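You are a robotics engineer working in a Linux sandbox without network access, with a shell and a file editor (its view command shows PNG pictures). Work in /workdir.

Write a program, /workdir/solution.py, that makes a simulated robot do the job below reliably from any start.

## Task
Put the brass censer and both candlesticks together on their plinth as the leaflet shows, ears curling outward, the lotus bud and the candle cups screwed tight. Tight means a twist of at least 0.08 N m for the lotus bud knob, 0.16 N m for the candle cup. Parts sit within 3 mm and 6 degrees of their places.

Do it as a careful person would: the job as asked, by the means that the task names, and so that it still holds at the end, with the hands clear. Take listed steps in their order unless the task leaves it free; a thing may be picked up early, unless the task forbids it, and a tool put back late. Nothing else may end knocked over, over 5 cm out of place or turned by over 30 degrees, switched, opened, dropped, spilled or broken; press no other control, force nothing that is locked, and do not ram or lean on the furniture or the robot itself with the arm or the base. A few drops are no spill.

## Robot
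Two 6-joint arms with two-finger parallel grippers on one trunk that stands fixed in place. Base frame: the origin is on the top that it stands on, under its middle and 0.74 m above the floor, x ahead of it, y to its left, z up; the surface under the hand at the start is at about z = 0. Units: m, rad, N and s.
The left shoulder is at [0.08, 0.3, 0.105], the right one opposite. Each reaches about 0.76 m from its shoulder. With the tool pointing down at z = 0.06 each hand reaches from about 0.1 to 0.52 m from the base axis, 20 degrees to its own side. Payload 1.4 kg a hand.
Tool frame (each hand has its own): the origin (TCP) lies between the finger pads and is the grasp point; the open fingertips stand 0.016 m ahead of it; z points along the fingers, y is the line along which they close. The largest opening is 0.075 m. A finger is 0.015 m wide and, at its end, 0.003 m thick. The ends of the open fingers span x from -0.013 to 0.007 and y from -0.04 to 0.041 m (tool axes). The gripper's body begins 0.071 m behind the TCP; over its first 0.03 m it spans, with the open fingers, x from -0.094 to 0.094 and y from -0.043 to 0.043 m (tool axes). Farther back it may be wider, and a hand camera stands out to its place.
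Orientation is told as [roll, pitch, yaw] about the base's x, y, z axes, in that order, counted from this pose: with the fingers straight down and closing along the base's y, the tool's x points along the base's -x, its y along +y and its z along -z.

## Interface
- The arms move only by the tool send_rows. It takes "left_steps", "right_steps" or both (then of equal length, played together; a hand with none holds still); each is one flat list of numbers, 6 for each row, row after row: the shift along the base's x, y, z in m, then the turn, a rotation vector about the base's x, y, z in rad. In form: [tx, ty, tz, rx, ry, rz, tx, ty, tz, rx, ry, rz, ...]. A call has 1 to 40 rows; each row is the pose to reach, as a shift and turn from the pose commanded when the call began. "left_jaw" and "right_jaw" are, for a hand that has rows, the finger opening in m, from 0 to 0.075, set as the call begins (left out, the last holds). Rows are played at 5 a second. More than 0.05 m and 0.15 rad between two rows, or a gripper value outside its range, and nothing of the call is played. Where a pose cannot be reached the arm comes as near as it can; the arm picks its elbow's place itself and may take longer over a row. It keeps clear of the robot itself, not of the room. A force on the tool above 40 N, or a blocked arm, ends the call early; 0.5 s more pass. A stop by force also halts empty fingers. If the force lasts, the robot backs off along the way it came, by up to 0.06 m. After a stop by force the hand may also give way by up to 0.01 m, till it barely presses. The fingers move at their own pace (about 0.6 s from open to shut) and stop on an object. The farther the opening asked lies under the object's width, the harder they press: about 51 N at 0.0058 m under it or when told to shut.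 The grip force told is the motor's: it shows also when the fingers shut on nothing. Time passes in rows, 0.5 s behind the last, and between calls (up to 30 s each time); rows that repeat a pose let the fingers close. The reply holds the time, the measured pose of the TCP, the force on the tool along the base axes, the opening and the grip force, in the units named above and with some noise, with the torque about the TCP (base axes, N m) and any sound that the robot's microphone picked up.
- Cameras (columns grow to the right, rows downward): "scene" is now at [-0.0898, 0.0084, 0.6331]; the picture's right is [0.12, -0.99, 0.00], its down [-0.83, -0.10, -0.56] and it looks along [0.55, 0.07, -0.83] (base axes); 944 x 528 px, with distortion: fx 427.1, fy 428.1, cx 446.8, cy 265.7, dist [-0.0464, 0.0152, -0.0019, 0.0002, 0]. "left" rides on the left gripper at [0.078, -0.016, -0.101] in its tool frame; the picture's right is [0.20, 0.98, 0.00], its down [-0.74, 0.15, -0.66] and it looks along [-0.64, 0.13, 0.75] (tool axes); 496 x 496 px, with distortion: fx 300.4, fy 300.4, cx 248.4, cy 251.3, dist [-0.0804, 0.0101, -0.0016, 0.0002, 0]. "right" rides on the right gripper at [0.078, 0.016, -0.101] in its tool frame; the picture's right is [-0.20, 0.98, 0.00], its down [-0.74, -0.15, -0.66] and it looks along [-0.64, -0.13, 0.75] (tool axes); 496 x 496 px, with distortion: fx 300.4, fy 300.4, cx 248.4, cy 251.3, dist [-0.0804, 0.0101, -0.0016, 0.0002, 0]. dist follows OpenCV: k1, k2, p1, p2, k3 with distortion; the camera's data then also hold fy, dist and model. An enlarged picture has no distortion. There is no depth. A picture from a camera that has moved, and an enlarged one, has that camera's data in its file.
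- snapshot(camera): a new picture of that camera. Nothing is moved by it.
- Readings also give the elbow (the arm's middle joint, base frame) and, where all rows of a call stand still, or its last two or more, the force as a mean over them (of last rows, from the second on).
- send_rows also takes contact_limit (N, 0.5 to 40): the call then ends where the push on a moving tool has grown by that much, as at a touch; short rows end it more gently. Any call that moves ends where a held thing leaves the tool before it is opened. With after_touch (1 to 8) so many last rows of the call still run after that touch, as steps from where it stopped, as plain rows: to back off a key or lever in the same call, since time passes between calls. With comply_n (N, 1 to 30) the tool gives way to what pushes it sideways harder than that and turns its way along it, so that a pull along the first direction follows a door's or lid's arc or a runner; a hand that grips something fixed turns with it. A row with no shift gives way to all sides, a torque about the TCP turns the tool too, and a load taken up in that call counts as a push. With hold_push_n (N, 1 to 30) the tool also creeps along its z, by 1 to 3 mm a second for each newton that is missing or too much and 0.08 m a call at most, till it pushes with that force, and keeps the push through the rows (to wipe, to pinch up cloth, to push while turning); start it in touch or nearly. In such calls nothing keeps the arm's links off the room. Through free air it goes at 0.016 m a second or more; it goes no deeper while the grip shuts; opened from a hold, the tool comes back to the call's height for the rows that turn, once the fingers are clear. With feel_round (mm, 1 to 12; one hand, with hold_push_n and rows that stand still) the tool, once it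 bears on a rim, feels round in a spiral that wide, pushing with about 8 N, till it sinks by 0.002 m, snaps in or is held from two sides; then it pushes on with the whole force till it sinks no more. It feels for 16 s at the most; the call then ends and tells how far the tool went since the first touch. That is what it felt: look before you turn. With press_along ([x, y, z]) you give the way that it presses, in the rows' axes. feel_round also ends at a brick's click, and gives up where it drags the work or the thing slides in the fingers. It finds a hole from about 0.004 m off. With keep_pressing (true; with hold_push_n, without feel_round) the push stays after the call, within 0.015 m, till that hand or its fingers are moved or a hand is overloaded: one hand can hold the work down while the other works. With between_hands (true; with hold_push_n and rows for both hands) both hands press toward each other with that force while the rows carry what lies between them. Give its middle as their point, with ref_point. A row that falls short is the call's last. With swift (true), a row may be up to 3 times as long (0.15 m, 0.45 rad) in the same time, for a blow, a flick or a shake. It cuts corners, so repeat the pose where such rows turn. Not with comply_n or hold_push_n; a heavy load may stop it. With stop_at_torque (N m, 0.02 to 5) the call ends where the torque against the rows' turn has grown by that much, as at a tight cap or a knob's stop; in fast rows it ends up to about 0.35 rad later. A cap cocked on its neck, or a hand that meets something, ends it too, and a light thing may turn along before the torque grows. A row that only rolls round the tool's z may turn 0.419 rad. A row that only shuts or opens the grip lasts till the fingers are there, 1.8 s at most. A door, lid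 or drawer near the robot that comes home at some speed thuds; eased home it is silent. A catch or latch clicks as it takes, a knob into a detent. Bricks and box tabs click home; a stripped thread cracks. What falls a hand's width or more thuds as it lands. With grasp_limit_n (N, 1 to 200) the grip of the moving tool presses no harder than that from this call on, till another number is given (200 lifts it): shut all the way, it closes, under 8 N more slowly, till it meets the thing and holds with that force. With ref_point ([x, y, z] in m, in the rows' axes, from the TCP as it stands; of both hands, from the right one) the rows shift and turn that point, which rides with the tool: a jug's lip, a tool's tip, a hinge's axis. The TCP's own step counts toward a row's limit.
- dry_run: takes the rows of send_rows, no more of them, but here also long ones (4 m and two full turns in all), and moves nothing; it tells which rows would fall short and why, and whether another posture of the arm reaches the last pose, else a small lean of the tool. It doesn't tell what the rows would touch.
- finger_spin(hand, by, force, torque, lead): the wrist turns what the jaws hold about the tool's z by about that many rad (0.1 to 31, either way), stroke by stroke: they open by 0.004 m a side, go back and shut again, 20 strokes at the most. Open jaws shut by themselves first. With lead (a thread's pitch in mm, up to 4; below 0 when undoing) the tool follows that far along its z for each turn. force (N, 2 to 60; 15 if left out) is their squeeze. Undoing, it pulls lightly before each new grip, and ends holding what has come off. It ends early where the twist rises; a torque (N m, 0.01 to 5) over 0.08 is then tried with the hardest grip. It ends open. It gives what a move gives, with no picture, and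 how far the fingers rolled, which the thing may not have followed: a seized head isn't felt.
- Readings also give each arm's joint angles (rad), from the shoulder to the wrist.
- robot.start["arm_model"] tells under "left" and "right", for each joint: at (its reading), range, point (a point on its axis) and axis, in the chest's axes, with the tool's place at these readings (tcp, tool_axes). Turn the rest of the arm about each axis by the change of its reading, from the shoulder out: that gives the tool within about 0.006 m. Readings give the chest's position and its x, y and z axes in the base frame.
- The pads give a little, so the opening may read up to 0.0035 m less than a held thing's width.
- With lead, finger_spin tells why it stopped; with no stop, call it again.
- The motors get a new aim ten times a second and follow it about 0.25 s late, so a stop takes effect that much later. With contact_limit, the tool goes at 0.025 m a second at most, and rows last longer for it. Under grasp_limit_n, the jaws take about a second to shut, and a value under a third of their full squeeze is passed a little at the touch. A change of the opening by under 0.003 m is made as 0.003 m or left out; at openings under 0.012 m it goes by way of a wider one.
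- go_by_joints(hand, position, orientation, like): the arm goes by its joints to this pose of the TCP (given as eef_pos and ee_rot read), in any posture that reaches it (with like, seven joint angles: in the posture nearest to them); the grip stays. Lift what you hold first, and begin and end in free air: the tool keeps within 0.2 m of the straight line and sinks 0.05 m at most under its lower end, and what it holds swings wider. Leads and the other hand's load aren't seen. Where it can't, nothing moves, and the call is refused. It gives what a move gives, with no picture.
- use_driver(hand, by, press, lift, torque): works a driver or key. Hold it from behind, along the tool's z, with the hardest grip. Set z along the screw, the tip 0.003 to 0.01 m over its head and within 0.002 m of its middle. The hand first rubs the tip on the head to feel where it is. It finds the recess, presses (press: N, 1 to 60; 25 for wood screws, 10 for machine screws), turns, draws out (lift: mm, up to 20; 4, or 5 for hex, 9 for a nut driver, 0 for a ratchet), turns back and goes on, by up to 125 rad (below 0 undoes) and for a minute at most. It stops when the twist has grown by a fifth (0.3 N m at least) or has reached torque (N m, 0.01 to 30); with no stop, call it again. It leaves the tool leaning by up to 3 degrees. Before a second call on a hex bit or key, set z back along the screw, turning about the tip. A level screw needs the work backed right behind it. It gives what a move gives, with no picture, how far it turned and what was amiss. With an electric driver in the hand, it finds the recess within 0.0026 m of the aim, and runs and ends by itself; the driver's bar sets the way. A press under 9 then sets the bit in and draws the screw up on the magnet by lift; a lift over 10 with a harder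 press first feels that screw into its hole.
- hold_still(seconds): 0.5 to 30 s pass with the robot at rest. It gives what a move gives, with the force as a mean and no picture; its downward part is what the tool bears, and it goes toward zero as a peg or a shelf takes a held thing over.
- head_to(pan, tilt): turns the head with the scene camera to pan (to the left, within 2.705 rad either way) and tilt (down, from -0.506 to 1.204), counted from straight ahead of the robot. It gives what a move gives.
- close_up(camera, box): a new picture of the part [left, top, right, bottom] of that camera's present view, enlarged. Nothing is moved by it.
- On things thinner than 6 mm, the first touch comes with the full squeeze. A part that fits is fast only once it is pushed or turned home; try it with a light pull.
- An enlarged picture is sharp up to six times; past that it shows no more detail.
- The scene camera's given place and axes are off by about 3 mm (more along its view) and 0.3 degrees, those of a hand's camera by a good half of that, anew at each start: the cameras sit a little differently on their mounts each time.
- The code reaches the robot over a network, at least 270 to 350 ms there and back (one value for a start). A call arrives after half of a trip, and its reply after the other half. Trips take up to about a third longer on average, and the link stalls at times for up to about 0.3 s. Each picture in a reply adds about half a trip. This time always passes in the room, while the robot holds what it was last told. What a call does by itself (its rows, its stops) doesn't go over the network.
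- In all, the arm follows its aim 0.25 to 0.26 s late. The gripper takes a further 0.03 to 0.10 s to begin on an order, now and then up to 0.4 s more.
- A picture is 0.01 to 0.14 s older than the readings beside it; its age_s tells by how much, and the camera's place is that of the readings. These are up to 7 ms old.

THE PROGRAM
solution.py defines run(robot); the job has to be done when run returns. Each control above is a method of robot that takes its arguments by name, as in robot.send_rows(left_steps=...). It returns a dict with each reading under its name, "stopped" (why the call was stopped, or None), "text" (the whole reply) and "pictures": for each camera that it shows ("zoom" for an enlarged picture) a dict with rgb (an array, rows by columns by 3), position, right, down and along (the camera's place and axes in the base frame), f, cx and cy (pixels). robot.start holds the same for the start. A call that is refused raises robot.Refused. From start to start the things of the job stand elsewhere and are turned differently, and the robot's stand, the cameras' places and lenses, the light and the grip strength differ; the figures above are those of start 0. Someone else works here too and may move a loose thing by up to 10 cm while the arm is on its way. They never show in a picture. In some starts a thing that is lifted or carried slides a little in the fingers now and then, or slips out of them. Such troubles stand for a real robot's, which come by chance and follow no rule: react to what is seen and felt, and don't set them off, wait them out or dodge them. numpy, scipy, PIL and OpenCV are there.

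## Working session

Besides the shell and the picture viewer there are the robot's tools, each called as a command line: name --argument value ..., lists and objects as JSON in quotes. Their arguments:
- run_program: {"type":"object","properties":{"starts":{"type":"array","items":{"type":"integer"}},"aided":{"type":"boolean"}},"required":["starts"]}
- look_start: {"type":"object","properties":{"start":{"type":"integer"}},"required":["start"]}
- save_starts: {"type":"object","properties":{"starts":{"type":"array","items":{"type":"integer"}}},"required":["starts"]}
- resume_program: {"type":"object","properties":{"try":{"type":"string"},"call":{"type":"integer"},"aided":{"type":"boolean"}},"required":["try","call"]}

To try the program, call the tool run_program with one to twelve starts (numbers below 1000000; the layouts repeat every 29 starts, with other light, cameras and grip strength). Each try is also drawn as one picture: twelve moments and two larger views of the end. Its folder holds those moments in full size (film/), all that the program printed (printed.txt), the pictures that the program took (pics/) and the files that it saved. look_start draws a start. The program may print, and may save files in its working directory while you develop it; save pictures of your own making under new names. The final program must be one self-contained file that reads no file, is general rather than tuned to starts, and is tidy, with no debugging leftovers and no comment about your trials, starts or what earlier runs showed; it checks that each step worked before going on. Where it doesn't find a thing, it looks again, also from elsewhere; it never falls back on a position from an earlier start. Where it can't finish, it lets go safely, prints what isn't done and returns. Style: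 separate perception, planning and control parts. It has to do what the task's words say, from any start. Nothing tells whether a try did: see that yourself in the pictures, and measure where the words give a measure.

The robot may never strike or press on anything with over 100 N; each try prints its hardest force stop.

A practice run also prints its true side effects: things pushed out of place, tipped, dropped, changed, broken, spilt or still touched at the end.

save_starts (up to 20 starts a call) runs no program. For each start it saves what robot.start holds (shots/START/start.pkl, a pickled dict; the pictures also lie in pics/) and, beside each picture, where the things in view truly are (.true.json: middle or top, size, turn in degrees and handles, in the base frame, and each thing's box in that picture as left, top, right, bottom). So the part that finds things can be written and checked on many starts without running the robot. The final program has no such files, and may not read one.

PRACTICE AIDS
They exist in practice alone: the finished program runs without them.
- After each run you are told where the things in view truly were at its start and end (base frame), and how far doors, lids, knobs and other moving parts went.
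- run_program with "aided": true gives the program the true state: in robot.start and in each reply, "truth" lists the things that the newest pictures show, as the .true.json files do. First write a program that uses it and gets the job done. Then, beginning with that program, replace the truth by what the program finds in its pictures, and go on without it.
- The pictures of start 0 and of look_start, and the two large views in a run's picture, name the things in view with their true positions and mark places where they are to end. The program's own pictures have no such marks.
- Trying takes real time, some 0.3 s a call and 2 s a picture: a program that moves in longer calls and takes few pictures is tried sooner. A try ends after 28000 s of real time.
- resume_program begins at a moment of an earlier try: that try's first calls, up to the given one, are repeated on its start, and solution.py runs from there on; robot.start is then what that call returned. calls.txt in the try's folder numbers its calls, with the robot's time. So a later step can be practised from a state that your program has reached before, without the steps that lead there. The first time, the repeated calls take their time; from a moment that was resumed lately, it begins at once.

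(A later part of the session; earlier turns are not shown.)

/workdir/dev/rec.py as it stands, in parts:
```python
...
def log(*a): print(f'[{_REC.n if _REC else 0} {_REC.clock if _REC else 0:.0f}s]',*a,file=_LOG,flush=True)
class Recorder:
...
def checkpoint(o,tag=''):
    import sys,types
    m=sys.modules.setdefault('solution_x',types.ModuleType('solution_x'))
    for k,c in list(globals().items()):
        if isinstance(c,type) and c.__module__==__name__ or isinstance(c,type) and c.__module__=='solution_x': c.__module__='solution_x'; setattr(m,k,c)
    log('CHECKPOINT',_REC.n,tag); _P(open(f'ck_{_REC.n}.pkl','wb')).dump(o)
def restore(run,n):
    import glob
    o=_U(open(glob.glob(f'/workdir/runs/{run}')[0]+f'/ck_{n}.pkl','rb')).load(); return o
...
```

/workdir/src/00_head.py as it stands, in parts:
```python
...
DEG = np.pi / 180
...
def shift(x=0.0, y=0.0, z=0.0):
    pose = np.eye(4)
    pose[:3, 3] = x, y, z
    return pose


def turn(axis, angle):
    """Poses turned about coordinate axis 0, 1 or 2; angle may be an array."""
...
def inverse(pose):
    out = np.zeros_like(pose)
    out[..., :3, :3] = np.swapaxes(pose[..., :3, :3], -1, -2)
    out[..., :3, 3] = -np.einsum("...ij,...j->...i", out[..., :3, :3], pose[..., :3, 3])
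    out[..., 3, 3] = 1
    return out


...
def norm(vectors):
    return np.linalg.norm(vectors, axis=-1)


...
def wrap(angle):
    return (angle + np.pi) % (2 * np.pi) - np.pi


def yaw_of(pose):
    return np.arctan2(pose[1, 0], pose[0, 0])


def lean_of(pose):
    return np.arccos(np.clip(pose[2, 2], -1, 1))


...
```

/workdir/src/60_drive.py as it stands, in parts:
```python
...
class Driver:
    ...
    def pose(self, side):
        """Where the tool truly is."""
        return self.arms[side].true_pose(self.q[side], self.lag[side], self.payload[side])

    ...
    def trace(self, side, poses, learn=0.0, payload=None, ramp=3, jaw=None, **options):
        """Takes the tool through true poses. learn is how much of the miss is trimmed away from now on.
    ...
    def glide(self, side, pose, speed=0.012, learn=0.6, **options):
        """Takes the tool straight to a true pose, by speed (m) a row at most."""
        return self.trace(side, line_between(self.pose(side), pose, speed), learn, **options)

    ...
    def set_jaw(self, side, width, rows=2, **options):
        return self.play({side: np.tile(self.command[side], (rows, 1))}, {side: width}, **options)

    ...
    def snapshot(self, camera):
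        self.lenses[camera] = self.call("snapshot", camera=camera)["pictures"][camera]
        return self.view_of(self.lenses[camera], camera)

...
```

```bash
cd /workdir && cat dev/rec.py dev/tour.py dev/e1.py dev/s1.py dev/r1.py dev/ofl.py
```

```text
import pickle, time, traceback
np.set_printoptions(precision=4,suppress=True,linewidth=200)
_LOG=open('log.txt','w')
_REC=None
def log(*a): print(f'[{_REC.n if _REC else 0} {_REC.clock if _REC else 0:.0f}s]',*a,file=_LOG,flush=True)
class Recorder:
    def __init__(s,robot):
        global _REC; _REC=s
        s._r=robot; s.start=robot.start; s.Refused=robot.Refused; s.n=0; s.f=open('rec.pkl','wb'); s.truth=robot.start.get('truth'); s.clock=0
    def __getattr__(s,name):
        def f(**k):
            r=getattr(s._r,name)(**k); s.n+=1; s.clock=r.get('clock',s.clock)
            if r.get('truth'): s.truth=r['truth']
            pickle.dump(dict(n=s.n,name=name,args=k,reply={a:b for a,b in r.items() if a!='pictures'},npic=len(r['pictures'])),s.f); s.f.flush()
            extra=[l for l in r['text'].split('\n') if not l.startswith(('left_','right_','chest','clock','head pan','truth')) and 'joints allow' not in l]
            if r['stopped'] or (extra and name not in('snapshot','close_up')): log(name,'STOPPED' if r['stopped'] else 'says',r['stopped'],extra)
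            return r
        return f
_VF=open('views.pkl','wb')
def keep(tag,view,**k):
    pickle.dump(dict(tag=tag,n=_REC.n,camera=view.camera,pose=view.pose,q=view.q,lag=view.lag,**k),_VF); _VF.flush()
import io
_SHAPES=lambda:{s.name:s for s in list(PARTS)+[PLINTH,EAR_BLOCK,POST]}
class _P(pickle.Pickler):
    def persistent_id(s,o):
        if isinstance(o,Shape) and o.name in _SHAPES(): return ('shape',o.name)
        if isinstance(o,Recorder): return ('robot',)
        if isinstance(o,Hold):
            for sh in PARTS:
                if o in sh.holds: return ('hold',sh.name,sh.holds.index(o))
        if isinstance(o,View): return ('none',)
class _U(pickle.Unpickler):
    def find_class(s,m,n): return globals()[n] if m=='solution_x' else super().find_class(m,n)
    def persistent_load(s,p): return _SHAPES()[p[1]] if p[0]=='shape' else _SHAPES()[p[1]].holds[p[2]] if p[0]=='hold' else _REC if p[0]=='robot' else None
def checkpoint(o,tag=''):
    import sys,types
    m=sys.modules.setdefault('solution_x',types.ModuleType('solution_x'))
    for k,c in list(globals().items()):
        if isinstance(c,type) and c.__module__==__name__ or isinstance(c,type) and c.__module__=='solution_x': c.__module__='solution_x'; setattr(m,k,c)
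    log('CHECKPOINT',_REC.n,tag); _P(open(f'ck_{_REC.n}.pkl','wb')).dump(o)
def restore(run,n):
    import glob
    o=_U(open(glob.glob(f'/workdir/runs/{run}')[0]+f'/ck_{n}.pkl','rb')).load(); return o
def mm(step): return (np.array(step)/np.repeat([MM,DEG],3)).round(1)
def quick_cal(d):
    paths={s:d.rows_through(s,[d.arms[s].backward(tool_pose([0.38,0.3*d.arms[s].sign,0.23],0,0.55))]) for s in SIDES}
    d.play(paths)
    for s in SIDES: d.anchor(s)
    park={s:d.arms[s].backward(tool_pose([0.13,0.58*d.arms[s].sign,0.27],1.3*d.arms[s].sign,0.7)) for s in SIDES}
    d.play({s:d.rows_through(s,[park[s]]) for s in SIDES})
    import os,hashlib
    key='/workdir/cache/'+hashlib.md5(repr([np.round(d.robot.start['pictures'][c]['f'],2) for c in('scene','left','right')]).encode()).hexdigest()[:10]+'.pkl'
    if os.path.exists(key):
        c=pickle.load(open(key,'rb')); d.rig.head_error=c['head']; d.rig.landmarks=c['land']
        for s in SIDES: d.arms[s].set_errors(c['errors'][s])
        pickle.dump(c,open('cal.pkl','wb')); return park,[]
    views=[d.turn_head(p,t) for p,t in[(0.4,0.75),(-0.4,0.75),(0,0.6),(0,0.95)]]
    views.append(d.close_up('scene',np.array([[0.55,0.25,0.1],[0.55,-0.25,0.1]]),0.05))
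    rng=np.random.default_rng(2)
    for s in SIDES:
        arm=d.arms[s]; Q=[]
        while len(Q)<12:
            p=np.array([rng.uniform(0.15,0.42),arm.sign*rng.uniform(-0.05,0.55),rng.uniform(0.2,0.28)])
            q=arm.backward(tool_pose(p,np.arctan2(-p[1],0.6-p[0])+rng.normal()*0.5,rng.uniform(0.15,0.8))@turn(2,rng.normal()*0.4))
            if arm.margin(q)>0.1 and norm(p[:2]-arm.base[:2])>0.2: Q.append(q)
        for q in sorted(Q,key=lambda q:q[0]+rng.normal()*0.2): d.swing(s,[q]); views.append(d.snapshot(s))
        d.swing(s,[park[s]])
    m=np.zeros((496,496),np.uint8); m[:185]=1; m[:370,185:310]=1
    log(d.rig.calibrate(views,[None if v.camera=='scene' else m for v in views]))
    pickle.dump(dict(errors={s:d.arms[s].errors for s in SIDES},head=d.rig.head_error,land=d.rig.landmarks),open('cal.pkl','wb'))
    try: pickle.dump(pickle.load(open('cal.pkl','rb')),open(key,'wb'))
    except Exception as e: log('nocache',e)
    return park,views
SH={s.name:s for s in PARTS}; SH['lotus bud knob']=KNOB
def body_of(t):
    s=SH[t['name']]; c=np.array(t['centre']); yaw=np.radians(t['yaw'])
    if s is KNOB:
        return Body(s,standing(c[0],c[1],0.0125,yaw)@turn(1,-np.radians(t['tilt']))@shift(z=-0.02),spread(3,3,2,10,10,10))
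    if s is EAR: return Body(s,standing(c[0],c[1],0.005,yaw)@shift(-0.011),spread(2,2,2,4,4,4))
    return Body(s,standing(c[0],c[1],0,yaw),spread(2,2,1.5,0.3,0.3,2))
class Job:
    def __init__(s,d): s.d=d; s.parts=[]; s.done=[]; s.held=None; s.fixtures=[Body(POST,np.eye(4))]
    def robot(s,side): return robot_bodies(side,s.d.arms[side].true_frames(s.d.q[side],s.d.lag[side]),s.d.width(side))
    def things(s,without=()): return [b for b in s.parts+s.fixtures if b not in without]
    def obstacles(s,side,without=()): return s.things(without)+s.robot(SIDES[side=='left'])
    def travel(s,side,q,jaw=None,without=(),held=None):
        d=s.d; t0=time.time(); w=jaw or d.width(side)
        path=Router(d.arms[side],d.q[side],q,w,s.obstacles(side,without),held).route(np.random.default_rng(0))
        if path is None: raise Trouble('no path')
        log('path',len(path),round(time.time()-t0,2))
        if d.swing(side,path,0.035,jaw): raise Trouble('stopped')
    def aim_head(s,p):
        v=s.d.wide_view('scene')
        if not v.inside(v.pixels(p),70): s.d.turn_head(np.arctan2(p[1],p[0]+0.12),min(1.2,np.arctan2(0.63-p[2],np.hypot(p[1],p[0]+0.1))))
    def look(s,side,bodies,points,tag,reach=0.004,scene=True):
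        d=s.d; views=[d.close_up(side,points,0.006)]; loose=[spread(.05,.05,.05,.01,.01,.01)]
        if scene: s.aim_head(points.mean(0)); views.append(d.close_up('scene',points,0.01)); loose.append(spread(.7,.7,.7,.03,.03,.03))
        if s.held in bodies:
            tool=d.pose(side); s.held.pose=tool@s.grip; s.held.doubt=doubt_at(spread(2,0.4,2,0.7,2,1),tool,s.held.pose[:3,3])
        old=[b.pose for b in bodies]; others=s.things(bodies+s.fixtures[:1])+s.robot('left')+s.robot('right')
        pri=[(b.shape.name,b.pose,b.doubt) for b in bodies]; vp=[v.pose for v in views]
        found,_=fit_bodies(bodies,views,others,loose,reach)
        for k,v in enumerate(views): keep(tag,v,prior=pri,post=[(b.shape.name,b.pose) for b in bodies],told=vp[k],tool=d.pose(side),width=d.width(side),side=side,qs=dict(d.q),others=[(b.shape.name,b.pose) for b in s.things(bodies)])
        for b,o in zip(bodies,old): log(' ',tag,b.shape.name,mm(difference(b.pose,o)),round(b.support,2),[len(found[k][0]) for k in found if bodies[k[1]] is b])
        if s.held in bodies: s.grip=inverse(d.pose(side))@s.held.pose
    def take(s,m,b):
        d=s.d; side=m.side; arm=d.arms[side]
        s.travel(side,arm.solve(b.pose@m.grasp@shift(z=-BACK_OFF)),opening_for(m.hold))
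        b.doubt=b.doubt+spread(2,2,0.5,0.2,0.2,1)
        s.look(side,[b],b.box,'pre',0.008)
        if b.support<0.55:
            d.snapshot('scene'); t=min([t for t in d.robot.truth if SH.get(t['name']) is b.shape],key=lambda t:norm(np.array(t['centre'][:2])-b.middle[:2])); b.pose=body_of(t).pose; log('MOVED'); return True
        g=b.pose@m.grasp
        d.glide(side,g@shift(z=-0.012)); d.glide(side,g,0.006); log(' at grasp',mm(difference(d.pose(side),g)))
        d.set_jaw(side,0,4); log(' shut',d.width(side),d.readings[side+'_gripper_force'],mm(difference(d.pose(side),g)))
        if d.width(side)<m.hold.width-0.004: raise Trouble('empty')
        s.held=b; s.grip=inverse(d.pose(side))@b.pose; s.grip[1,3]-=apply(s.grip,m.hold.point)[1]; d.load_point[side]=apply(s.grip,b.shape.middle*[1,1,0.7])
        up=shift(z=m.source.rise)@g; d.glide(side,up,0.008,0.6,payload=b.shape.mass); g1=d.bearing(side,d.q[side],1.0); w=np.array([4,6,8,6,4,4])**-2.; log(' mass',((d.command[side]-d.q[side])*g1*w).sum()/(g1*g1*w).sum()); log(' lifted',mm(difference(d.pose(side),up)),d.readings[side+'_wrist_force'],d.width(side))
        b.pose=d.pose(side)@s.grip
        s.look(side,[b],b.box,'inhand')
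    def bring(s,m,base,rel,entry,guides):
        d=s.d; side=m.side; b=s.held; rel=rel@turn(2,m.spin)
        goal=lambda h:base.pose@rel@shift(z=h)@inverse(s.grip)
        s.travel(side,d.arms[side].solve(goal(entry+HOVER),0,d.payload[side]),None,[b],(b.shape,s.grip))
        for h in(HOVER-0.002,0.005,0.003):
            d.glide(side,goal(entry+h),0.004); b.pose=d.pose(side)@s.grip
            for g in guides: g.doubt=spread(1,1,0.7,0.12,0.12,0.2 if g.shape is PLINTH else 1.5)
            pts=np.r_[b.box,apply(base.pose@rel,[[x,y,entry-0.035] for x in(-.035,.035) for y in(-.035,.035)])]
            s.look(side,[b]+guides,pts,'hover')
            miss=difference(b.pose,base.pose@rel@shift(z=entry+h)); log(' miss',mm(miss),d.width(side),'mass',(d.exerted(side,b.middle)[2]/9.81).round(2),'trim',(d.trim[side]*1000).round())
            if norm(miss[:2])<0.0006 and h<0.006: break
        return goal
    def lower(s,side,goal,entry,end=-0.002):
        d=s.d
        for h in ([entry-0.007] if entry>0.012 else [])+[end]:
            d.glide(side,goal(h),0.003 if h>entry-0.015 else 0.006,0,**(dict(payload=-0.1,ramp=-2) if h==end else {})); log(' down',round(h*1000),mm(difference(d.pose(side),goal(h))),d.readings[side+'_wrist_force'],d.width(side))
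    def let_go(s,m):
        d=s.d; side=m.side; b=s.held; b.pose=d.pose(side)@s.grip; d.trim[side]=np.zeros(6)
        here=d.pose(side); d.glide(side,here,learn=0,payload=0.0); d.set_jaw(side,opening_for(m.hold),3); s.held=None; log(' open',mm(difference(d.pose(side),here)))
        d.glide(side,here@shift(z=-BACK_OFF),learn=0)
    def park(s,side):
        d=s.d; q=d.arms[side].backward(tool_pose([0.13,0.58*d.arms[side].sign,0.27],1.3*d.arms[side].sign,0.7))
        if abs(d.command[side]-q).max()>0.1: s.travel(side,q)
    def step(s,sh,base,rel,entry,guides,stop=False):
        d=s.d; best=None; T=base.pose@rel; log('STEP',sh.name)
        br=[b for b in s.done if norm(b.pose[:2,3]-T[:2,3])<0.01 or b is base]
        for b in [b for b in s.parts if b.shape is sh and b not in s.done]:
            O={a:s.things([b])+robot_bodies(o,d.arms[o].true_frames(s.parked[o]),0.075) for a,o in zip(SIDES,SIDES[::-1])}
            m=best_move(d.arms,Spot(sh,b.pose,0.035,O,[s.block] if sh is EAR else []),Spot(sh,T,entry+HOVER,O,br,True))
            if m and(best is None or m.cost<best[0].cost): best=m,b
        if not best: log('NO MOVE'); return None
        m,b=best; log(' move',m.side,m.lean/DEG,m.cost,m.hold.point); s.park(SIDES[m.side=='left']); s.move=m
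        if s.take(m,b): return s.step(sh,base,rel,entry,guides,stop)
        goal=s.bring(m,base,rel,entry,guides); s.target=base.pose@rel@turn(2,m.spin); s.base=base
        if stop: checkpoint(s,sh.name); return b
        s.lower(m.side,goal,entry); s.let_go(m); s.done.append(b); b.pose=standing(*b.pose[:3,3],yaw_of(b.pose))
        b.doubt=spread(1.5,1.5,1.5,.12,.12,2); s.look(m.side,[b]+guides,b.box,'after'); log(' PLACED',mm(difference(b.pose,base.pose@rel@turn(2,m.spin))),b.pose[:3,3]*1000); checkpoint(s)
        return b
def setup(robot):
    d=Driver(robot); park,views=quick_cal(d); j=Job(d); j.parked=park; T={}
    for p,t in[(0.7,0.9),(-0.7,0.9),(0,0.95)]:
        d.turn_head(p,t)
        for t in robot.truth: T[t['name'],tuple(np.round(t['centre'][:2],2))]=t
    T=list(T.values()); j.parts=[body_of(t) for t in T if t['name'] in SH]; log(len(j.parts),'parts')
    p=[t for t in T if 'plinth' in t['name']][0]; j.plinth=Body(PLINTH,standing(*p['centre'][:2],0,np.radians(p['yaw'])),spread(2,2,1,0.2,0.2,1))
    E=[b for b in j.parts if b.shape is EAR]; j.block=Body(EAR_BLOCK,standing(*((E[0].pose[:2,3]+E[-1].pose[:2,3])/2),0,yaw_of(E[0].pose)))
    L=d.rig.landmarks; L=L[(L[:,2]>0.04)&(L[:,2]<0.35)&(L[:,0]>0.45)&(L[:,0]<0.85)&(abs(L[:,1])<0.5)]; log('leaflet',np.percentile(L,[2,50,98],axis=0))
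    j.fixtures+=[j.plinth,j.block,Body(Shape('leaflet',block((0,100),440,(0,300),'paper',None)),shift(np.percentile(L[:,0],3)-0.01,np.median(L[:,1])))]
    V=[d.close_up('scene',apply(j.plinth.pose,[[x,0,0.02]]),0.085) for x in(-0.125,0,0.125)]; p0=j.plinth.pose
    fit_bodies([j.plinth],V,j.things([j.plinth,j.fixtures[0]])+j.robot('left')+j.robot('right')); log('plinth',mm(difference(j.plinth.pose,p0)),j.plinth.support)
    checkpoint(j,'setup'); return j
def tr(j,*names):
    return [(t['name'][-4:],np.round(np.array(t['centre'])*1000).astype(int).tolist(),t['yaw'],t['tilt']) for t in j.d.robot.truth if any(n in t['name'] for n in names) and norm(np.array(t['centre'][:2])-j.target[:2,3])<0.03]
def screw(j,strokes=14,press=0.3,limit=0.4):
    d=j.d; m=j.move; side=m.side; b=j.held; arm=d.arms[side]; T=j.target; names=('cup','foot','bud','lid')
    inv=inverse(j.grip); tool=lambda h,a:T@shift(z=h)@turn(2,a)@inv
    d.glide(side,tool(0.006,0),0.002,0,payload=-press,ramp=-2); h=(inverse(T)@d.pose(side)@j.grip)[2,3]
    d.close_up('scene',T[None,:3,3],0.05); log('on',h*1000,tr(j,*names),d.exerted(side,T[:3,3]))
    A=np.arange(-180,181,5)*DEG; q=arm.solve(np.array([tool(0.004,a) for a in A])); ok=arm.margin(q)>0.06
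    O=[o for o in j.obstacles(side,[b]) if norm(o.pose[:2,3]-T[:2,3])>0.01]; ok[ok]=clearance(arm,q[ok],opening_for(m.hold),O)>0.008
    lo=hi=36
    while lo>0 and ok[lo-1]: lo-=1
    while hi<72 and ok[hi+1]: hi+=1
    lo,hi=A[lo],A[hi]; log('range',lo/DEG,hi/DEG,'lean',m.lean/DEG); a=0
    for k in range(strokes):
        for seg in np.array_split(np.arange(a,lo,-0.1)[1:],3):
            if not len(seg): continue
            st=d.trace(side,np.array([tool(h,x) for x in seg]),stop_at_torque=limit); rel=inverse(T)@d.pose(side)@j.grip; h=rel[2,3]; a=yaw_of(rel)
            log(' turn',k,round(seg[-1]/DEG),round(a/DEG,1),(rel[:3,3]*1000).round(1),d.exerted(side,T[:3,3]).round(2),d.readings[side+'_moment'],tr(j,*names))
            if st: break
        d.trace(side,[tool(h,a)],payload=0.0); d.set_jaw(side,m.hold.width+0.012,2)
        keep('screw',d.close_up(side,b.box,0.01)); d.close_up('scene',T[None,:3,3],0.05); log('open',tr(j,*names)); checkpoint(j)
        if st: break
        d.trace(side,np.array([tool(h,x) for x in np.arange(a,hi,0.12)[1:]]+[tool(h,hi)]),0.6); a=hi; d.glide(side,tool(h,hi)); d.set_jaw(side,0,3); d.trace(side,[tool(h,a)],payload=-press)
def probe(j):
    d=j.d; rng=np.random.default_rng(0); out=[]
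    for side in SIDES:
        arm=d.arms[side]; sg=arm.sign
        for k in range(70):
            aim=[np.array([0,0.]),arm.base[:2],arm.base[:2]*[1,-1],np.array([0.06,0.])][k%4]
            for _ in range(3000):
                a=rng.uniform(-1.6,1.6); p0=np.r_[aim+0.26*np.array([np.cos(a),np.sin(a)]),rng.uniform(0.02,0.2)]; p1=np.r_[aim+rng.normal(size=2)*0.03,p0[2]]
                h=np.arctan2(*(p0[:2]-arm.base[:2])[::-1])+rng.normal()*0.5; T=tool_pose(p0,h,rng.uniform(-0.5,1.0))@turn(2,rng.normal()*0.7)
                Ts=np.array([make_pose(T[:3,:3],p) for p in np.linspace(p0,p1,33)]); Q=arm.backward(Ts); ok=arm.margin(Q)>0.03
                n=len(ok) if ok.all() else int(np.argmin(ok))
                if n>14 and clearance(arm,Q[:1],0.04,j.fixtures[:1]+j.robot(SIDES[side=='left']))[0]>0.039 and clearance(arm,Q[n-1:n],0.04,j.fixtures[:1]+j.robot(SIDES[side=='left']))[0]<0.01: break
            mid=arm.forward(np.linspace(d.command[side],arm.backward(tool_pose([0.35,0.2*sg,0.22],0,0.6)),4)[1:])
            rows=np.r_[mid,Ts[:n]]; o=arm.forward(d.command[side])
            try: r=d.robot._r.dry_run(**{side+'_steps':np.ravel([difference(t,o) for t in rows]).tolist()})
            except Exception as e: log(e); continue
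            out.append(dict(side=side,kind=k%4,Q=Q[:n],text=r['text'],qs=dict(d.q)))
    pickle.dump(out,open('probe.pkl','wb'))
def run(robot):
    robot=Recorder(robot); j=None
    try:
        j=setup(robot); P=j.plinth
        if abs(P.pose[1,3]-0.167)<0.01: probe(j)
        elif abs(P.pose[1,3]+0.02)<0.01:
            st=j.step(STAND,P,shift(z=PLINTH_TOP),.005,[P]); bo=j.step(BOWL,st,shift(z=.045),.010,[st]); li=j.step(LID,bo,shift(z=.068),.007,[bo])
            j.step(KNOB,li,shift(z=.035),.008,[li],True); screw(j)
        else:
            f=j.step(FOOT,P,shift(RING_OFFSET,0,PLINTH_TOP),.005,[P]); top=[]
            for sh,z in((STEM,35.7),(PAN,85.7),(NECK,101.7),(CUP,139.7)): top=[j.step(sh,f,shift(z=z*MM),(148-z)*MM,[f]+top,sh is CUP)]
            screw(j)
    except Exception: log(traceback.format_exc()); print('EXC'); checkpoint(j,'exc')
import sys,glob,pickle,time,json,os
sys.path.insert(0,"/workdir/dev")
for f in sorted(glob.glob('/workdir/src/[0-8]*.py')): exec(compile(open(f).read(),f,'exec'))
from off import load,montage,things
np.set_printoptions(precision=4,suppress=True,linewidth=220)
def loadall(f):
    o=[]
    with open(f,'rb') as h:
        while True:
            try: o.append(pickle.load(h))
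            except EOFError: return o
def rundir(r):
    return r if '/' in r else glob.glob(f'/workdir/runs/{r}')[0]
def picfiles(run):
    rec=loadall(run+'/rec.pkl'); fs=sorted(glob.glob(run+'/pics/*.png'),key=lambda f:int(os.path.basename(f).split('_')[0])); n=sum(r['npic'] for r in rec)
    fs=[f for f in fs if not os.path.basename(f).startswith('000_')]; M={};k=0
    for r in rec:
        if r['npic'] and k<len(fs): M[r['n']]=fs[k]
        k+=r['npic']
    return M
def kept(run,tags=None):
    run=rundir(run); M=picfiles(run); o=[]
    for k in loadall(run+'/views.pkl'):
        if k['tag']=='cal' or (tags and k['tag'] not in tags) or k['n'] not in M: continue
        v=View(load(M[k['n']]),k['camera'],k['pose'],k['q'],k['lag']); v.info=k; v.tag=k['tag']; o.append(v)
    return o
def upright(v,im=None):
    im=v.rgb if im is None else im
    return im if v.camera=='scene' else im[::-1,::-1]
def label(im,t):
    im=np.ascontiguousarray(im); cv2.putText(im,str(t),(4,18),0,0.6,(0,255,0),2); return im
def ortho(v,T,xr,zr,s,grid=5,gam=0.7):
    xs=np.arange(xr[0],xr[1],1/s)*MM; zs=np.arange(zr[1],zr[0],-1/s)*MM
    X,Z=np.meshgrid(xs,zs); P=apply(T,np.stack([X,X*0,Z],-1).reshape(-1,3)); u=v.pixels(P).reshape(*X.shape,2).astype(np.float32)
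    im=cv2.remap(v.rgb,u[...,0],u[...,1],cv2.INTER_CUBIC); im=(255*(im/255.)**gam).astype(np.uint8); g=im.copy()
    for k in range(-200,200,grid):
        x=int((k-xr[0])*s); y=int((zr[1]-k)*s); cv2.line(g,(x,0),(x,3000),(0,255,255),1); cv2.line(g,(0,y),(3000,y),(0,255,255),1)
    im=cv2.addWeighted(im,0.7,g,0.3,0)
    for k in range(-200,200,grid*2):
        x=int((k-xr[0])*s); y=int((zr[1]-k)*s); cv2.putText(im,str(k),(x-6,12),0,0.45,(255,0,0),1); cv2.putText(im,str(k),(2,y+4),0,0.45,(255,0,0),1)
    return im
def facing(v,c):
    d=np.array(c[:2])-v.pose[:2,3]; return standing(c[0],c[1],0,np.arctan2(d[1],d[0])-np.pi/2)
def overlay(v,bodies,found=None,vi=0,crop=True,size=330,gam=0.75):
    P=np.concatenate([v.pixels(b.box) for b in bodies]); lo=np.clip(P.min(0)-8,0,v.size); hi=np.clip(P.max(0)+8,0,v.size)
    if not crop: lo,hi=np.zeros(2),v.size
    s=size/max((hi-lo).max(),10); im=cv2.warpAffine(v.rgb,np.array([[s,0,-lo[0]*s],[0,s,-lo[1]*s]]),(size,size),flags=cv2.INTER_CUBIC); im=(255*(im/255.)**gam).astype(np.uint8)
    for bi,b in enumerate(bodies):
        if found is not None:
            if (vi,bi) not in found: continue
            o,t,_=found[vi,bi]
        else: o=Outline(v,b); t=np.ones(len(o))
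        for u,k in zip(v.pixels(apply(b.pose,o.points)),t): cv2.circle(im,tuple(int(a) for a in (u-lo)*s*16),14,(0,255,0) if k>0.5 else (255,0,0),-1,cv2.LINE_AA,4)
    return np.ascontiguousarray(upright(v,im))
if os.path.exists('/tmp/a.png'): os.remove('/tmp/a.png')
def wire(v,bodies,im=None,col=(0,255,0)):
    im=np.ascontiguousarray((255*(v.rgb/255.)**0.7).astype(np.uint8)) if im is None else im
    for b in bodies:
        for o,P in hulls_of(v,b):
            if len(P)>2: cv2.polylines(im,[np.round(P*16).astype(np.int32)],True,col,1,cv2.LINE_AA,4)
    return im
def calibrated(run):
    c=pickle.load(open(rundir(run)+'/cal.pkl','rb')); A={s:Arm(s) for s in SIDES}
    for s in SIDES: A[s].set_errors(c['errors'][s])
    return A
def job_of(run,n,*files):
    import builtins
    src=open('/workdir/dev/rec.py').read(); src=src[src.index('import io'):]
    g=globals(); g.setdefault('_REC',None); g.setdefault('log',print); g.setdefault('keep',lambda*a,**k:None); g.setdefault('Recorder',type('R',(),{})); exec(src,g)
    for f in files: exec(open('/workdir/'+f).read(),g)
    return restore(run,n)
def shapes(): return {s.name:s for s in list(PARTS)+[PLINTH,EAR_BLOCK,POST]}
def looks(run,tags=None):
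    V=kept(run,tags); G=[]
    for v in V:
        if 'prior' not in v.info: continue
        if G and all(np.allclose(a[1],b[1]) for a,b in zip(G[-1][0].info['post'],v.info['post'])) and G[-1][0].tag==v.tag and v.info['n']==G[-1][0].info['n']: G[-1].append(v)
        else: G.append([v])
    M=picfiles(rundir(run))
    for g in G:
        ns=[n for n in sorted(M) if n<=g[0].info['n']]
        zs=[n for n in ns if M[n].endswith('zoom.png')][-len(g):]
        for k,(v,n) in enumerate(zip(g,zs)):
            w=View(load(M[n]),v.camera,v.pose,v.q,v.lag); w.info=v.info; w.tag=v.tag; g[k]=w
    return G
def replay(g,A,refit=True,**kw):
    S=shapes(); i=g[0].info; B=[Body(S[n],p,c) for n,p,c in i['prior']]
    O=[Body(S[n],p) for n,p in i['others'] if n in S and n!='camera post']
    for s in SIDES: O+=robot_bodies(s,A[s].true_frames(i['qs'][s]),i['width'] if s==i['side'] else 0.075)
    for v in g: v.pose=v.info['told']
    found,_=fit_bodies(B,g,O,[spread(.7,.7,.7,.03,.03,.03) if v.camera=='scene' else spread(.05,.05,.05,.01,.01,.01) for v in g],**kw)
    return B,O,found
```

View /workdir/start0/pics/000_scene.png

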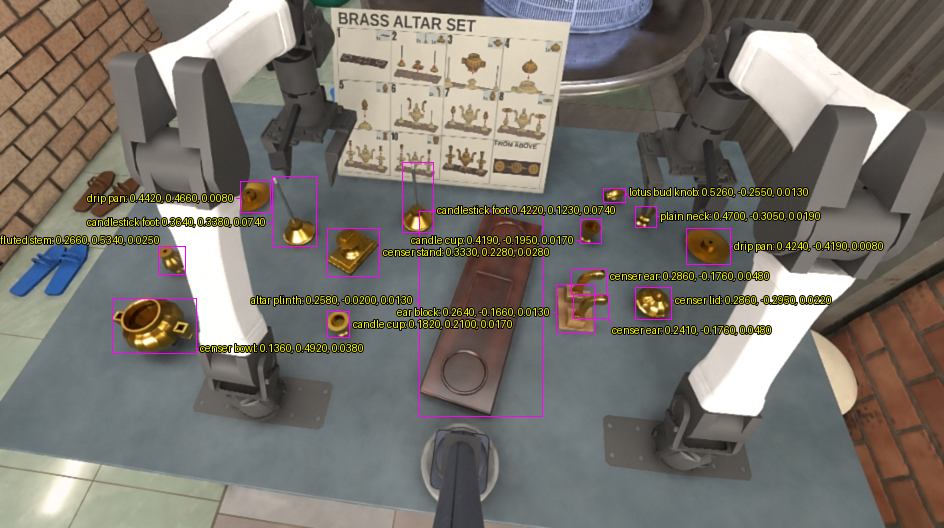

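```bash
cd /workdir && cat dev/off.py dev/refine.py dev/plan_test.py dev/fit_test.py; ls runs; ls shots/0 shots/0/pics; ls runs/007_start0/pics | head -80 | tr '\n' ' '; cat shots/0/pics/*scene.true.json | head -c 1500
```

```text
import json,glob,pickle,cv2,numpy as np,os,sys
sys.path.insert(0,'/workdir/dev')
from kin import *
np.set_printoptions(precision=4,suppress=True,linewidth=200)
def load(f):
    p=json.load(open(f[:-4]+'.json'))
    for k in('position','right','down','along'): p[k]=np.array(p[k])
    p['rgb']=cv2.imread(f)[...,::-1].copy(); return p
def project(pic,P):
    P=np.atleast_2d(P)-pic['position']; z=P@pic['along']; x=P@pic['right']/z; y=P@pic['down']/z
    if 'dist' in pic:
        k1,k2,p1,p2,k3=pic['dist']; r=x*x+y*y; f=1+k1*r+k2*r*r
        x,y=x*f+2*p1*x*y+p2*(r+2*x*x),y*f+p1*(r+2*y*y)+2*p2*x*y
    return np.c_[pic['cx']+pic['f']*x,pic['cy']+pic.get('fy',pic['f'])*y]
def montage(ims,cols,out,size=None):
    if size: ims=[cv2.resize(i,size,interpolation=cv2.INTER_AREA) for i in ims]
    H=max(i.shape[0] for i in ims); W=max(i.shape[1] for i in ims)
    ims=[np.pad(i,((0,H-i.shape[0]),(0,W-i.shape[1]),(0,0))) for i in ims]
    while len(ims)%cols: ims.append(ims[0]*0)
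    cv2.imwrite(out,np.vstack([np.hstack(ims[i:i+cols]) for i in range(0,len(ims),cols)])[...,::-1])
def things(i):
    T={}
    for c in ['scene','left','right']:
        for t in json.load(open(f'/workdir/shots/{i}/pics/000_{c}.true.json'))['things']: T[(t['name'],tuple(t['centre']))]=t
    return list(T.values())
exec(open('/workdir/dev/fit_test.py').read().split("if __name__")[0])
import re
from scipy.optimize import least_squares
def sdist(view,body,E):
    best=np.full(len(E),1e9)
    for pc,(o,P) in zip(body.shape.pieces,hulls_of(view,body)):
        if len(P)<3: continue
        S=np.roll(P,-1,0)-P; k=norm(S)>1e-6; P=P[k]; S=S[k]; N=unit(S)[:,::-1]*[1,-1]; N*=np.sign(((P-P.mean(0))*N).sum(1))[:,None]
        best=np.minimum(best,(E@N.T-(P*N).sum(1)).max(1))
    return best
def refine(tmpl,groups,iters=3,sig=1.5,show=True):
    """tmpl: expression with {name=value} or {name}; groups: list of (Body, views, others)"""
    names={}
    for m in re.finditer(r'\{(\w+)=(-?[\d.]+)\}',tmpl): names[m[1]]=float(m[2])
    expr=re.sub(r'\{(\w+)(=-?[\d.]+)?\}',r'{\1}',tmpl); K=list(names); x0=np.array([names[k] for k in K]); x=x0.copy()
    mk=lambda x: Shape('x',eval(expr.format(**dict(zip(K,map(float,x))))))
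    doubts=[g[0].doubt.copy() for g in groups]; P0=[g[0].pose.copy() for g in groups]
    for it in range(iters):
        s=mk(x); data=[]; ims=[]
        for g,D,p0 in zip(groups,doubts,P0):
            b,vs=g[:2]; oth=g[2] if len(g)>2 else ()
            b.shape=s; b.doubt=D; b.pose=p0
            for v in vs: v.pose=getattr(v,'pose0',v.pose); v.pose0=v.pose
            found,_=fit_bodies([b],vs,oth,loose=[spread(.5,.5,.5,.1,.1,.1)]*len(vs))
            for i,v in enumerate(vs):
                if (i,0) not in found or found[i,0][1].mean()<0.3: continue
                o=Outline(v,b,oth); R=int(max(3,(2.0,1.2,0.7,0.5,0.5)[it]*MM*o.scale)); off,w=edges_near(v,o,R)
                w=w*np.exp(-0.5*(off/R*1.2)**2); j=w.argmax(1); a=np.arange(len(j)); k=w[a,j]>0.15
                data.append((b,v,(o.pixels+off[a,j][:,None]*o.normals)[k],o.scale,o.give[k])); ims.append(overlay(v,[b],found,i,size=300))
        def res(x,d,dp=np.zeros(6)):
            b,v,E,sc,give=d
            return sdist(v,Body(x,nudge(b.pose,dp)),E)/sc/MM/np.hypot(0.12+0.3e3/sc,give*10)
        for _ in range(3):
            s=mk(x); S=[mk(x+0.05*e) for e in np.eye(len(x))]; n=len(x); A=np.eye(n)/sig**2; bb=(x-x0)/sig**2; allr=[]
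            for d in data:
                dp=d[0].__dict__.setdefault('dps',{}).get((it,id(d[1])),np.zeros(6))
                r=res(s,d,dp); J=np.array([(res(q,d,dp)-r)/0.05 for q in S]).T; st=np.repeat([MM,DEG],3)*0.02
                Jp=np.array([(res(s,d,dp+e*st)-r)/0.02 for e in np.eye(6)]).T; w=1/(1+r**2/2)*min(1,60/len(r))
                pr=np.eye(6)/np.array([.3,.3,.3,.2,.2,.3])**2; H=Jp.T@(Jp*w[:,None])+pr; C=Jp.T@(J*w[:,None]); gp=Jp.T@(w*r)+pr@(dp/st*0.02)
                A+=J.T@(J*w[:,None])-C.T@np.linalg.solve(H,C); bb+=J.T@(w*r)-C.T@np.linalg.solve(H,gp); d[0].dps[it,id(d[1])]=dp-np.linalg.solve(H,gp)*st/0.02; allr.append(r)
            x=x-np.linalg.solve(A,bb)
    print('rms',np.sqrt(np.median(np.concatenate(allr)**2)).round(2),' '.join(f'{k}={v:.1f}({e:.1f})' for k,v,e in zip(K,x,np.sqrt(np.diag(np.linalg.inv(A))))))
    print(expr.format(**{k:('%g'%round(v,1)) for k,v in zip(K,x)})); print([round(g[0].pose[2,3]*1000,1) for g in groups])
    return ims
def G(name): return [(body_of(t),vs) for r,t,vs in sets([name])]
exec(open('/workdir/dev/fit_test.py').read().split("if __name__")[0])
ARMS={s:Arm(s) for s in SIDES}
PARK={s:ARMS[s].backward(tool_pose([0.13,0.58*ARMS[s].sign,0.27],1.3*ARMS[s].sign,0.7)) for s in SIDES}
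def world(i):
    T=things(i); parts=[body_of(t) for t in T if t['name'] in SH]; p=[t for t in T if 'plinth' in t['name']][0]
    pl=Body(PLINTH,standing(*p['centre'][:2],0,np.radians(p['yaw']))); E=[b for b in parts if b.shape is EAR]
    blk=Body(EAR_BLOCK,standing(*((E[0].pose[:2,3]+E[-1].pose[:2,3])/2),0,yaw_of(E[0].pose)))
    return parts,pl,blk
def obst(bodies):
    return {s:bodies+[Body(POST,np.eye(4))]+robot_bodies(o,ARMS[o].true_frames(PARK[o]),0.075) for s,o in zip(SIDES,SIDES[::-1])}
if __name__=='__main__':
  for i in map(int,sys.argv[1:]) if sys.argv[1:] else range(29):
    parts,pl,blk=world(i); P=pl.pose; t0=time.time(); done=[]; out=[]
    steps=[(FOOT,shift(s*RING_OFFSET,0,PLINTH_TOP),5) for s in(1,-1)]+[(STAND,shift(z=PLINTH_TOP),5),(BOWL,shift(z=.0655),10),(LID,shift(z=.1335),7),(KNOB,shift(z=.1685),8)]
    steps+=[(EAR,turn(2,a)@shift(SOCKET_OFFSET,0,.095),23) for a in(0,np.pi)]+[(sh,shift(s*RING_OFFSET,0,z*MM),168.5-z) for sh,z in((STEM,56),(PAN,106),(NECK,122),(CUP,160)) for s in(1,-1)]
    for sh,rel,entry in steps:
        C=[b for b in parts if b.shape is sh and b not in done]; best=None; why=''
        if not C: out.append('?'); b=Body(sh,P@rel); parts.append(b); done.append(b); continue
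        br=[b for b in done if norm(b.pose[:2,3]-(P@rel)[:2,3])<0.01 or (sh is EAR and b.shape is BOWL)]
        for b in C:
            O=obst([o for o in parts if o is not b]+[pl,blk])
            src=Spot(sh,b.pose,0.035,O,[blk] if sh is EAR else []); tg=Spot(sh,P@rel,entry*MM+HOVER,O,br,True)
            m=best_move(ARMS,src,tg)
            why+='('+''.join(s[0] for s in SIDES if np.isfinite(src.table(ARMS[s])).any())+'>'+''.join(s[0] for s in SIDES if np.isfinite(tg.table(ARMS[s])).any())+')'
            if m and(best is None or m.cost<best[0].cost): best=m,b
        b=best[1] if best else C[0]; b.pose=P@rel; done.append(b)
        nm=sh.name.split()[-1]
        out.append(f"{nm}:{best[0].side[0]}{best[0].lean/DEG:.0f}/{best[0].cost:.1f}" if best else nm.upper()+why)
    print(i,' '.join(out),f'{time.time()-t0:.1f}s')
exec(open('/workdir/dev/ofl.py').read())
SH={s.name:s for s in PARTS}; SH['lotus bud knob']=KNOB
def body_of(t):
    s=SH[t['name']]; c=np.array(t['centre']); yaw=np.radians(t['yaw'])
    if s is KNOB:
        T=standing(c[0],c[1],0.0125,yaw)@turn(1,-np.radians(t['tilt']))@shift(z=-0.02)
        return Body(s,T,spread(3,3,2,20,20,20))
    if s is EAR:
        return Body(s,standing(c[0],c[1],0.005,yaw)@shift(-0.011),spread(3,3,2,4,4,4))
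    return Body(s,standing(c[0],c[1],0,yaw),spread(3,3,1.5,0.3,0.3,3))
def sets(names=None,runs=('007_start4','007_start9')):
    out=[]
    for r in runs:
        V=[v for v in kept(r,names) if v.tag in SH]; G={}
        for v in V: G.setdefault((v.tag,tuple(v.info['truth']['centre'])),[]).append(v)
        out+=[(r,vs[0].info['truth'],vs) for k,vs in G.items()]
    return out
if __name__=='__main__':
    ims=[]
    for r,t,vs in sets(sys.argv[1:] or None):
        b=body_of(t); p0=b.pose; t0=time.time(); found,_=fit_bodies([b],vs,loose=[spread(.5,.5,.5,.1,.1,.1)]*len(vs))
        print(r,t['name'],len(vs),(difference(b.pose,p0)/np.repeat([MM,DEG],3)).round(1),round(b.support,2),np.sqrt(np.diag(b.doubt))[:3].round(5)*1000,round(time.time()-t0,2))
        ims+=[overlay(v,[b],found,i,size=300) for i,v in enumerate(vs)]
    montage(ims[:24],6,'/tmp/a.png')
003_start0
004_start0
005_start0
005_start6
006_start23
006_start3
006_start9
007_start4
007_start9
008_start9
009_start4
009_start9
010_start4
010_start9
011_start4
011_start9
012_start0
012_start4
012_start9
013_start0
013_start9
shots/0:
pics
start.pkl

shots/0/pics:
000_left.json
000_left.png
000_left.true.json
000_right.json
000_right.png
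000_right.true.json
000_scene.json
000_scene.png
000_scene.true.json
{"time_s": 0.0, "things": [{"name": "altar plinth", "centre": [0.258, -0.02, 0.013], "size": [0.36, 0.11, 0.025], "yaw": -12.0, "tilt": 0, "foot_top_z": [0.0, 0.025], "box": [419, 211, 542, 416]}, {"name": "censer stand", "centre": [0.333, 0.228, 0.028], "size": [0.08, 0.056, 0.055], "yaw": -26.0, "tilt": 0, "foot_top_z": [0.0, 0.055], "box": [327, 228, 379, 276]}, {"name": "censer bowl", "centre": [0.136, 0.492, 0.038], "size": [0.123, 0.088, 0.075], "yaw": 87.0, "tilt": 0, "foot_top_z": [0.0, 0.075], "box": [112, 298, 196, 353]}, {"name": "censer ear", "centre": [0.241, -0.176, 0.048], "size": [0.035, 0.01, 0.084], "yaw": -89.0, "tilt": 3, "foot_top_z": [0.005, 0.09], "box": [573, 294, 608, 318]}, {"name": "censer ear", "centre": [0.286, -0.176, 0.048], "size": [0.035, 0.01, 0.084], "yaw": -89.0, "tilt": 3, "foot_top_z": [0.005, 0.09], "box": [571, 269, 606, 294]}, {"name": "censer lid", "centre": [0.286, -0.295, 0.022], "size": [0.057, 0.057, 0.043], "yaw": 179.0, "tilt": 0, "foot_top_z": [0.0, 0.043], "box": [635, 287, 671, 319]}, {"name": "candlestick foot", "centre": [0.364, 0.338, 0.074], "size": [0.058, 0.058, 0.148], "yaw": -110.0, "tilt": 0, "foot_top_z": [0.0, 0.148], "box": [272, 176, 316, 246]}, {"name": "fluted stem", "centre": [0.266, 0.534, 0.025], "size": [0.037, 0.037, 0.05], "yaw": 1.0, "tilt": 0, "foot_top_z": [0.0, 0.05], "box": [158, 246, 185, 274]}, {"name": "drip pan", "centre": [0.442, 0.466, 0.008], "size": [0.08, 0.08, 0.016], "yaw": 101.0, "tilt": ls: cannot access 'runs/007_start0/pics': No such file or directory
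```

```bash
cd /workdir && grep -n "CHECKPOINT\|range\| on \|STOPPED" runs/013_start0/log.txt | cut -c1-220 | head -40; grep "turn 1 \|turn 5 \|turn 9 " runs/013_start0/log.txt | cut -c1-260; ls runs/013_start0; cat runs/013_start0/printed.txt | tail -5; cat dev/mk.sh
```

```text
6:[13 15s] CHECKPOINT 13 setup
31:[38 51s] CHECKPOINT 38 
57:[64 88s] CHECKPOINT 64 
80:[87 124s] CHECKPOINT 87 
100:[106 151s] CHECKPOINT 106 lotus bud
101:[108 153s] on 6.347684776829909 [(' lid', [258, -21, 155], -103.0, 0), ('knob', [258, -21, 194], -148.0, 0)] [ 0.44   -0.1117 -4.2068  0.4418  0.0054  0.031 ]
102:[108 153s] range -90.0 40.0 lean 59.99999999999999
107:[115 162s] CHECKPOINT 115 
112:[126 181s] CHECKPOINT 126 
117:[137 200s] CHECKPOINT 137 
122:[148 219s] CHECKPOINT 148 
127:[159 238s] CHECKPOINT 159 
132:[170 257s] CHECKPOINT 170 
138:[181 276s] CHECKPOINT 181 
143:[192 294s] CHECKPOINT 192 
148:[203 314s] CHECKPOINT 203 
153:[214 333s] CHECKPOINT 214 
158:[225 352s] CHECKPOINT 225 
161:[232 368s] send_rows STOPPED stopped in row 7 (right hand): the torque grew by the amount asked; the commanded pose is now the measured one ['stopped in row 7 (right hand): the torque grew by the amount asked; the co
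164:[237 371s] CHECKPOINT 237 
[120 174s]  turn 1 -6 -5.7 [0.1 0.8 7.3] [-5.21  2.3  -3.16 -0.2  -0.82 -0.95] [-0.04, 0.03, 0.04] [(' lid', [258, -22, 155], -109.0, 0), ('knob', [258, -22, 194], 81.0, 0)]
[121 176s]  turn 1 -46 -45.8 [-0.7 -0.2  7.8] [-1.38  3.2  -0.78 -0.84  0.27 -0.59] [0.1, -0.06, 0.07] [(' lid', [258, -22, 155], -109.0, 0), ('knob', [258, -21, 194], 41.0, 0)]
[122 178s]  turn 1 -86 -85.9 [-0.8 -1.9  7.7] [-1.14  2.95 -1.26 -0.66  0.13 -0.85] [0.1, 0.0, 0.01] [(' lid', [258, -22, 155], -109.0, 0), ('knob', [258, -22, 194], 1.0, 0)]
[164 250s]  turn 5 -6 -6.0 [-1.1  0.3 11.4] [-4.01  0.54 -4.37  0.28 -0.75 -0.66] [-0.01, 0.07, 0.07] [(' lid', [257, -22, 155], -110.0, 0), ('knob', [257, -22, 192], -63.0, 0)]
[165 252s]  turn 5 -46 -45.8 [-1.3 -0.  12.1] [-2.55  2.61 -2.43 -0.48 -0.18 -0.64] [0.15, -0.07, 0.05] [(' lid', [258, -21, 155], -110.0, 0), ('knob', [258, -21, 192], -102.0, 0)]
[166 254s]  turn 5 -86 -86.0 [-0.4 -1.2 11.9] [-2.18  6.2   0.29 -1.32  0.33 -1.77] [0.09, -0.05, 0.03] [(' lid', [258, -22, 155], -110.0, 0), ('knob', [258, -21, 192], -143.0, 0)]
[208 326s]  turn 9 -6 -5.4 [   1.1   -3.  -112.1] [-2.42 -0.07 -3.45  0.3  -0.15 -0.43] [0.04, -0.06, 0.05] []
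[209 328s]  turn 9 -46 -45.5 [  -1.2   -1.4 -111.6] [-2.23  3.4  -1.82 -0.35  0.38 -0.74] [0.08, -0.02, 0.06] []
[210 330s]  turn 9 -86 -85.6 [   0.8   -1.6 -111.8] [-2.93  4.81 -2.14 -0.44  0.26 -1.58] [-0.03, -0.05, 0.03] []
cal.pkl
calls.txt
ck_106.pkl
ck_115.pkl
ck_126.pkl
ck_13.pkl
ck_137.pkl
ck_148.pkl
ck_159.pkl
ck_170.pkl
ck_181.pkl
ck_192.pkl
ck_203.pkl
ck_214.pkl
ck_225.pkl
ck_237.pkl
ck_38.pkl
ck_64.pkl
ck_87.pkl
film
film.png
log.txt
pics
printed.txt
rec.pkl
solution.py
views.pkl
#!/bin/bash
cd /workdir; cat src/[0-8]*.py dev/rec.py "$@" > solution.py; python3 -m py_compile solution.py; date
```

```bash
cd /workdir && grep "open \[" runs/013_start0/log.txt | cut -c1-200 | tail -16; grep -n "CHECKPOINT" runs/013_start9/log.txt; tail -5 runs/013_start9/log.txt | cut -c1-200
```

```text
[35 49s]  open [-0.  -0.3 -0.  -0.  -0.1 -0.1]
[61 87s]  open [-0.3  0.  -0.3 -0.   0.1  0. ]
[84 122s]  open [-0.1 -0.1  0.1  0.  -0.1 -0.1]
[115 162s] open [(' lid', [259, -21, 155], -107.0, 0), ('knob', [259, -21, 194], 126.0, 0)]
[126 181s] open [(' lid', [258, -22, 155], -109.0, 0), ('knob', [258, -22, 194], 1.0, 0)]
[137 200s] open [(' lid', [258, -22, 155], -109.0, 0), ('knob', [258, -22, 193], -125.0, 0)]
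[148 219s] open [(' lid', [258, -22, 155], -110.0, 0), ('knob', [258, -22, 193], 109.0, 0)]
[159 238s] open [(' lid', [258, -22, 155], -110.0, 0), ('knob', [258, -22, 193], -17.0, 0)]
[170 257s] open [(' lid', [258, -22, 155], -110.0, 0), ('knob', [258, -22, 192], -143.0, 0)]
[181 276s] open []
[192 294s] open []
[203 314s] open []
[214 333s] open []
[225 352s] open []
[237 371s] open []
6:[13 16s] CHECKPOINT 13 setup
31:[38 54s] CHECKPOINT 38 
59:[65 93s] CHECKPOINT 65 
112:[86 128s] CHECKPOINT 86 exc
Refused: row 1 steps farther than a row can; nothing moved

[86 128s] CHECKPOINT 86 exc
```

```bash
cd /workdir && cat > dev/s2.py <<'EOF'
def tr(j,*names):
    return {t['name'][-4:].strip():(np.round(np.array(t['centre'])*1000).astype(int).tolist(),t['yaw'],t['tilt']) for t in j.d.robot.truth if any(n in t['name'] for n in names) and norm(np.array(t['centre'][:2])-j.target[:2,3])<0.03}
class Scr:
    def __init__(s,j):
        s.j=j; d=j.d; m=j.move; s.side=m.side; s.inv=inverse(j.grip); s.T=j.target; s.a=0; s.h=0.006; s.lo,s.hi=-90*DEG,40*DEG
    def tool(s,h,a): return s.T@shift(z=h)@turn(2,a)@s.inv
    def rel(s): return inverse(s.T)@s.j.d.pose(s.side)@s.j.grip
    def truth(s):
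        s.j.d.snapshot('scene'); return tr(s.j,'cup','foot','bud','lid','bowl')
    def stroke(s,press,limit=0.6,segs=1,step=0.1,to=None):
        d=s.j.d; side=s.side
        d.trace(side,[s.tool(s.h,s.a)]*3,payload=-press/9.81)
        log(' pressed',press,(s.rel()[:3,3]*1000).round(1),round(lean_of(s.rel())/DEG,1),d.readings[side+'_wrist_force'],d.readings[side+'_moment'])
        for seg in np.array_split(np.arange(s.a,s.lo if to is None else to,-step)[1:],segs):
            hs=np.maximum(s.h+(seg-s.a)/(2*np.pi)*0.001,0)
            st=d.trace(side,np.array([s.tool(h,x) for h,x in zip(hs,seg)]),stop_at_torque=limit); rel=s.rel(); s.h=hs[-1]; s.a=yaw_of(rel)
            log(' turn',round(seg[-1]/DEG,1),round(s.a/DEG,1),(rel[:3,3]*1000).round(1),round(lean_of(rel)/DEG,1),d.readings[side+'_wrist_force'],d.readings[side+'_moment'],s.truth() if segs>1 else '')
            if st: break
        return st
    def regrip(s):
        d=s.j.d; side=s.side; m=s.j.move
        d.trace(side,[s.tool(s.h,s.a)]*3,payload=0.0); d.set_jaw(side,m.hold.width+0.012,2); t=s.truth(); log('open',round(s.h*1000,1),t)
        d.trace(side,np.array([s.tool(s.h,x) for x in np.arange(s.a,s.hi,0.12)[1:]]+[s.tool(s.h,s.hi)]*2),0.6); s.a=s.hi; d.glide(side,s.tool(s.h,s.hi)); d.set_jaw(side,0,3)
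        return t
def run(robot):
    robot=Recorder(robot); j=restore('013_start0',106)
    try:
        s=Scr(j); d=j.d; d.glide(s.side,s.tool(0.006,0),0.002,0,payload=-0.3,ramp=-2); last=None
        for k in range(20):
            s.stroke(3); t=s.regrip(); checkpoint(s)
            if last is not None and abs(wrap((t['lid'][1]-last)*DEG))>30*DEG: break
            last=t['lid'][1]
        s.stroke(8,segs=3); s.regrip()
    except Exception: log(traceback.format_exc()); print('EXC')
EOF
dev/mk.sh dev/tour.py dev/e1.py dev/s2.py; sed -n 100,110p runs/013_start0/calls.txt | cut -c1-150
```

```text
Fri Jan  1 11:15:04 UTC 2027
100 146.8 s close_up
101 148.4 s send_rows
102 148.8 s close_up
103 149.2 s close_up
104 150.7 s send_rows
105 151.0 s close_up
106 151.5 s close_up
107 153.4 s send_rows
108 153.7 s close_up
109 155.7 s send_rows
110 157.5 s send_rows
```

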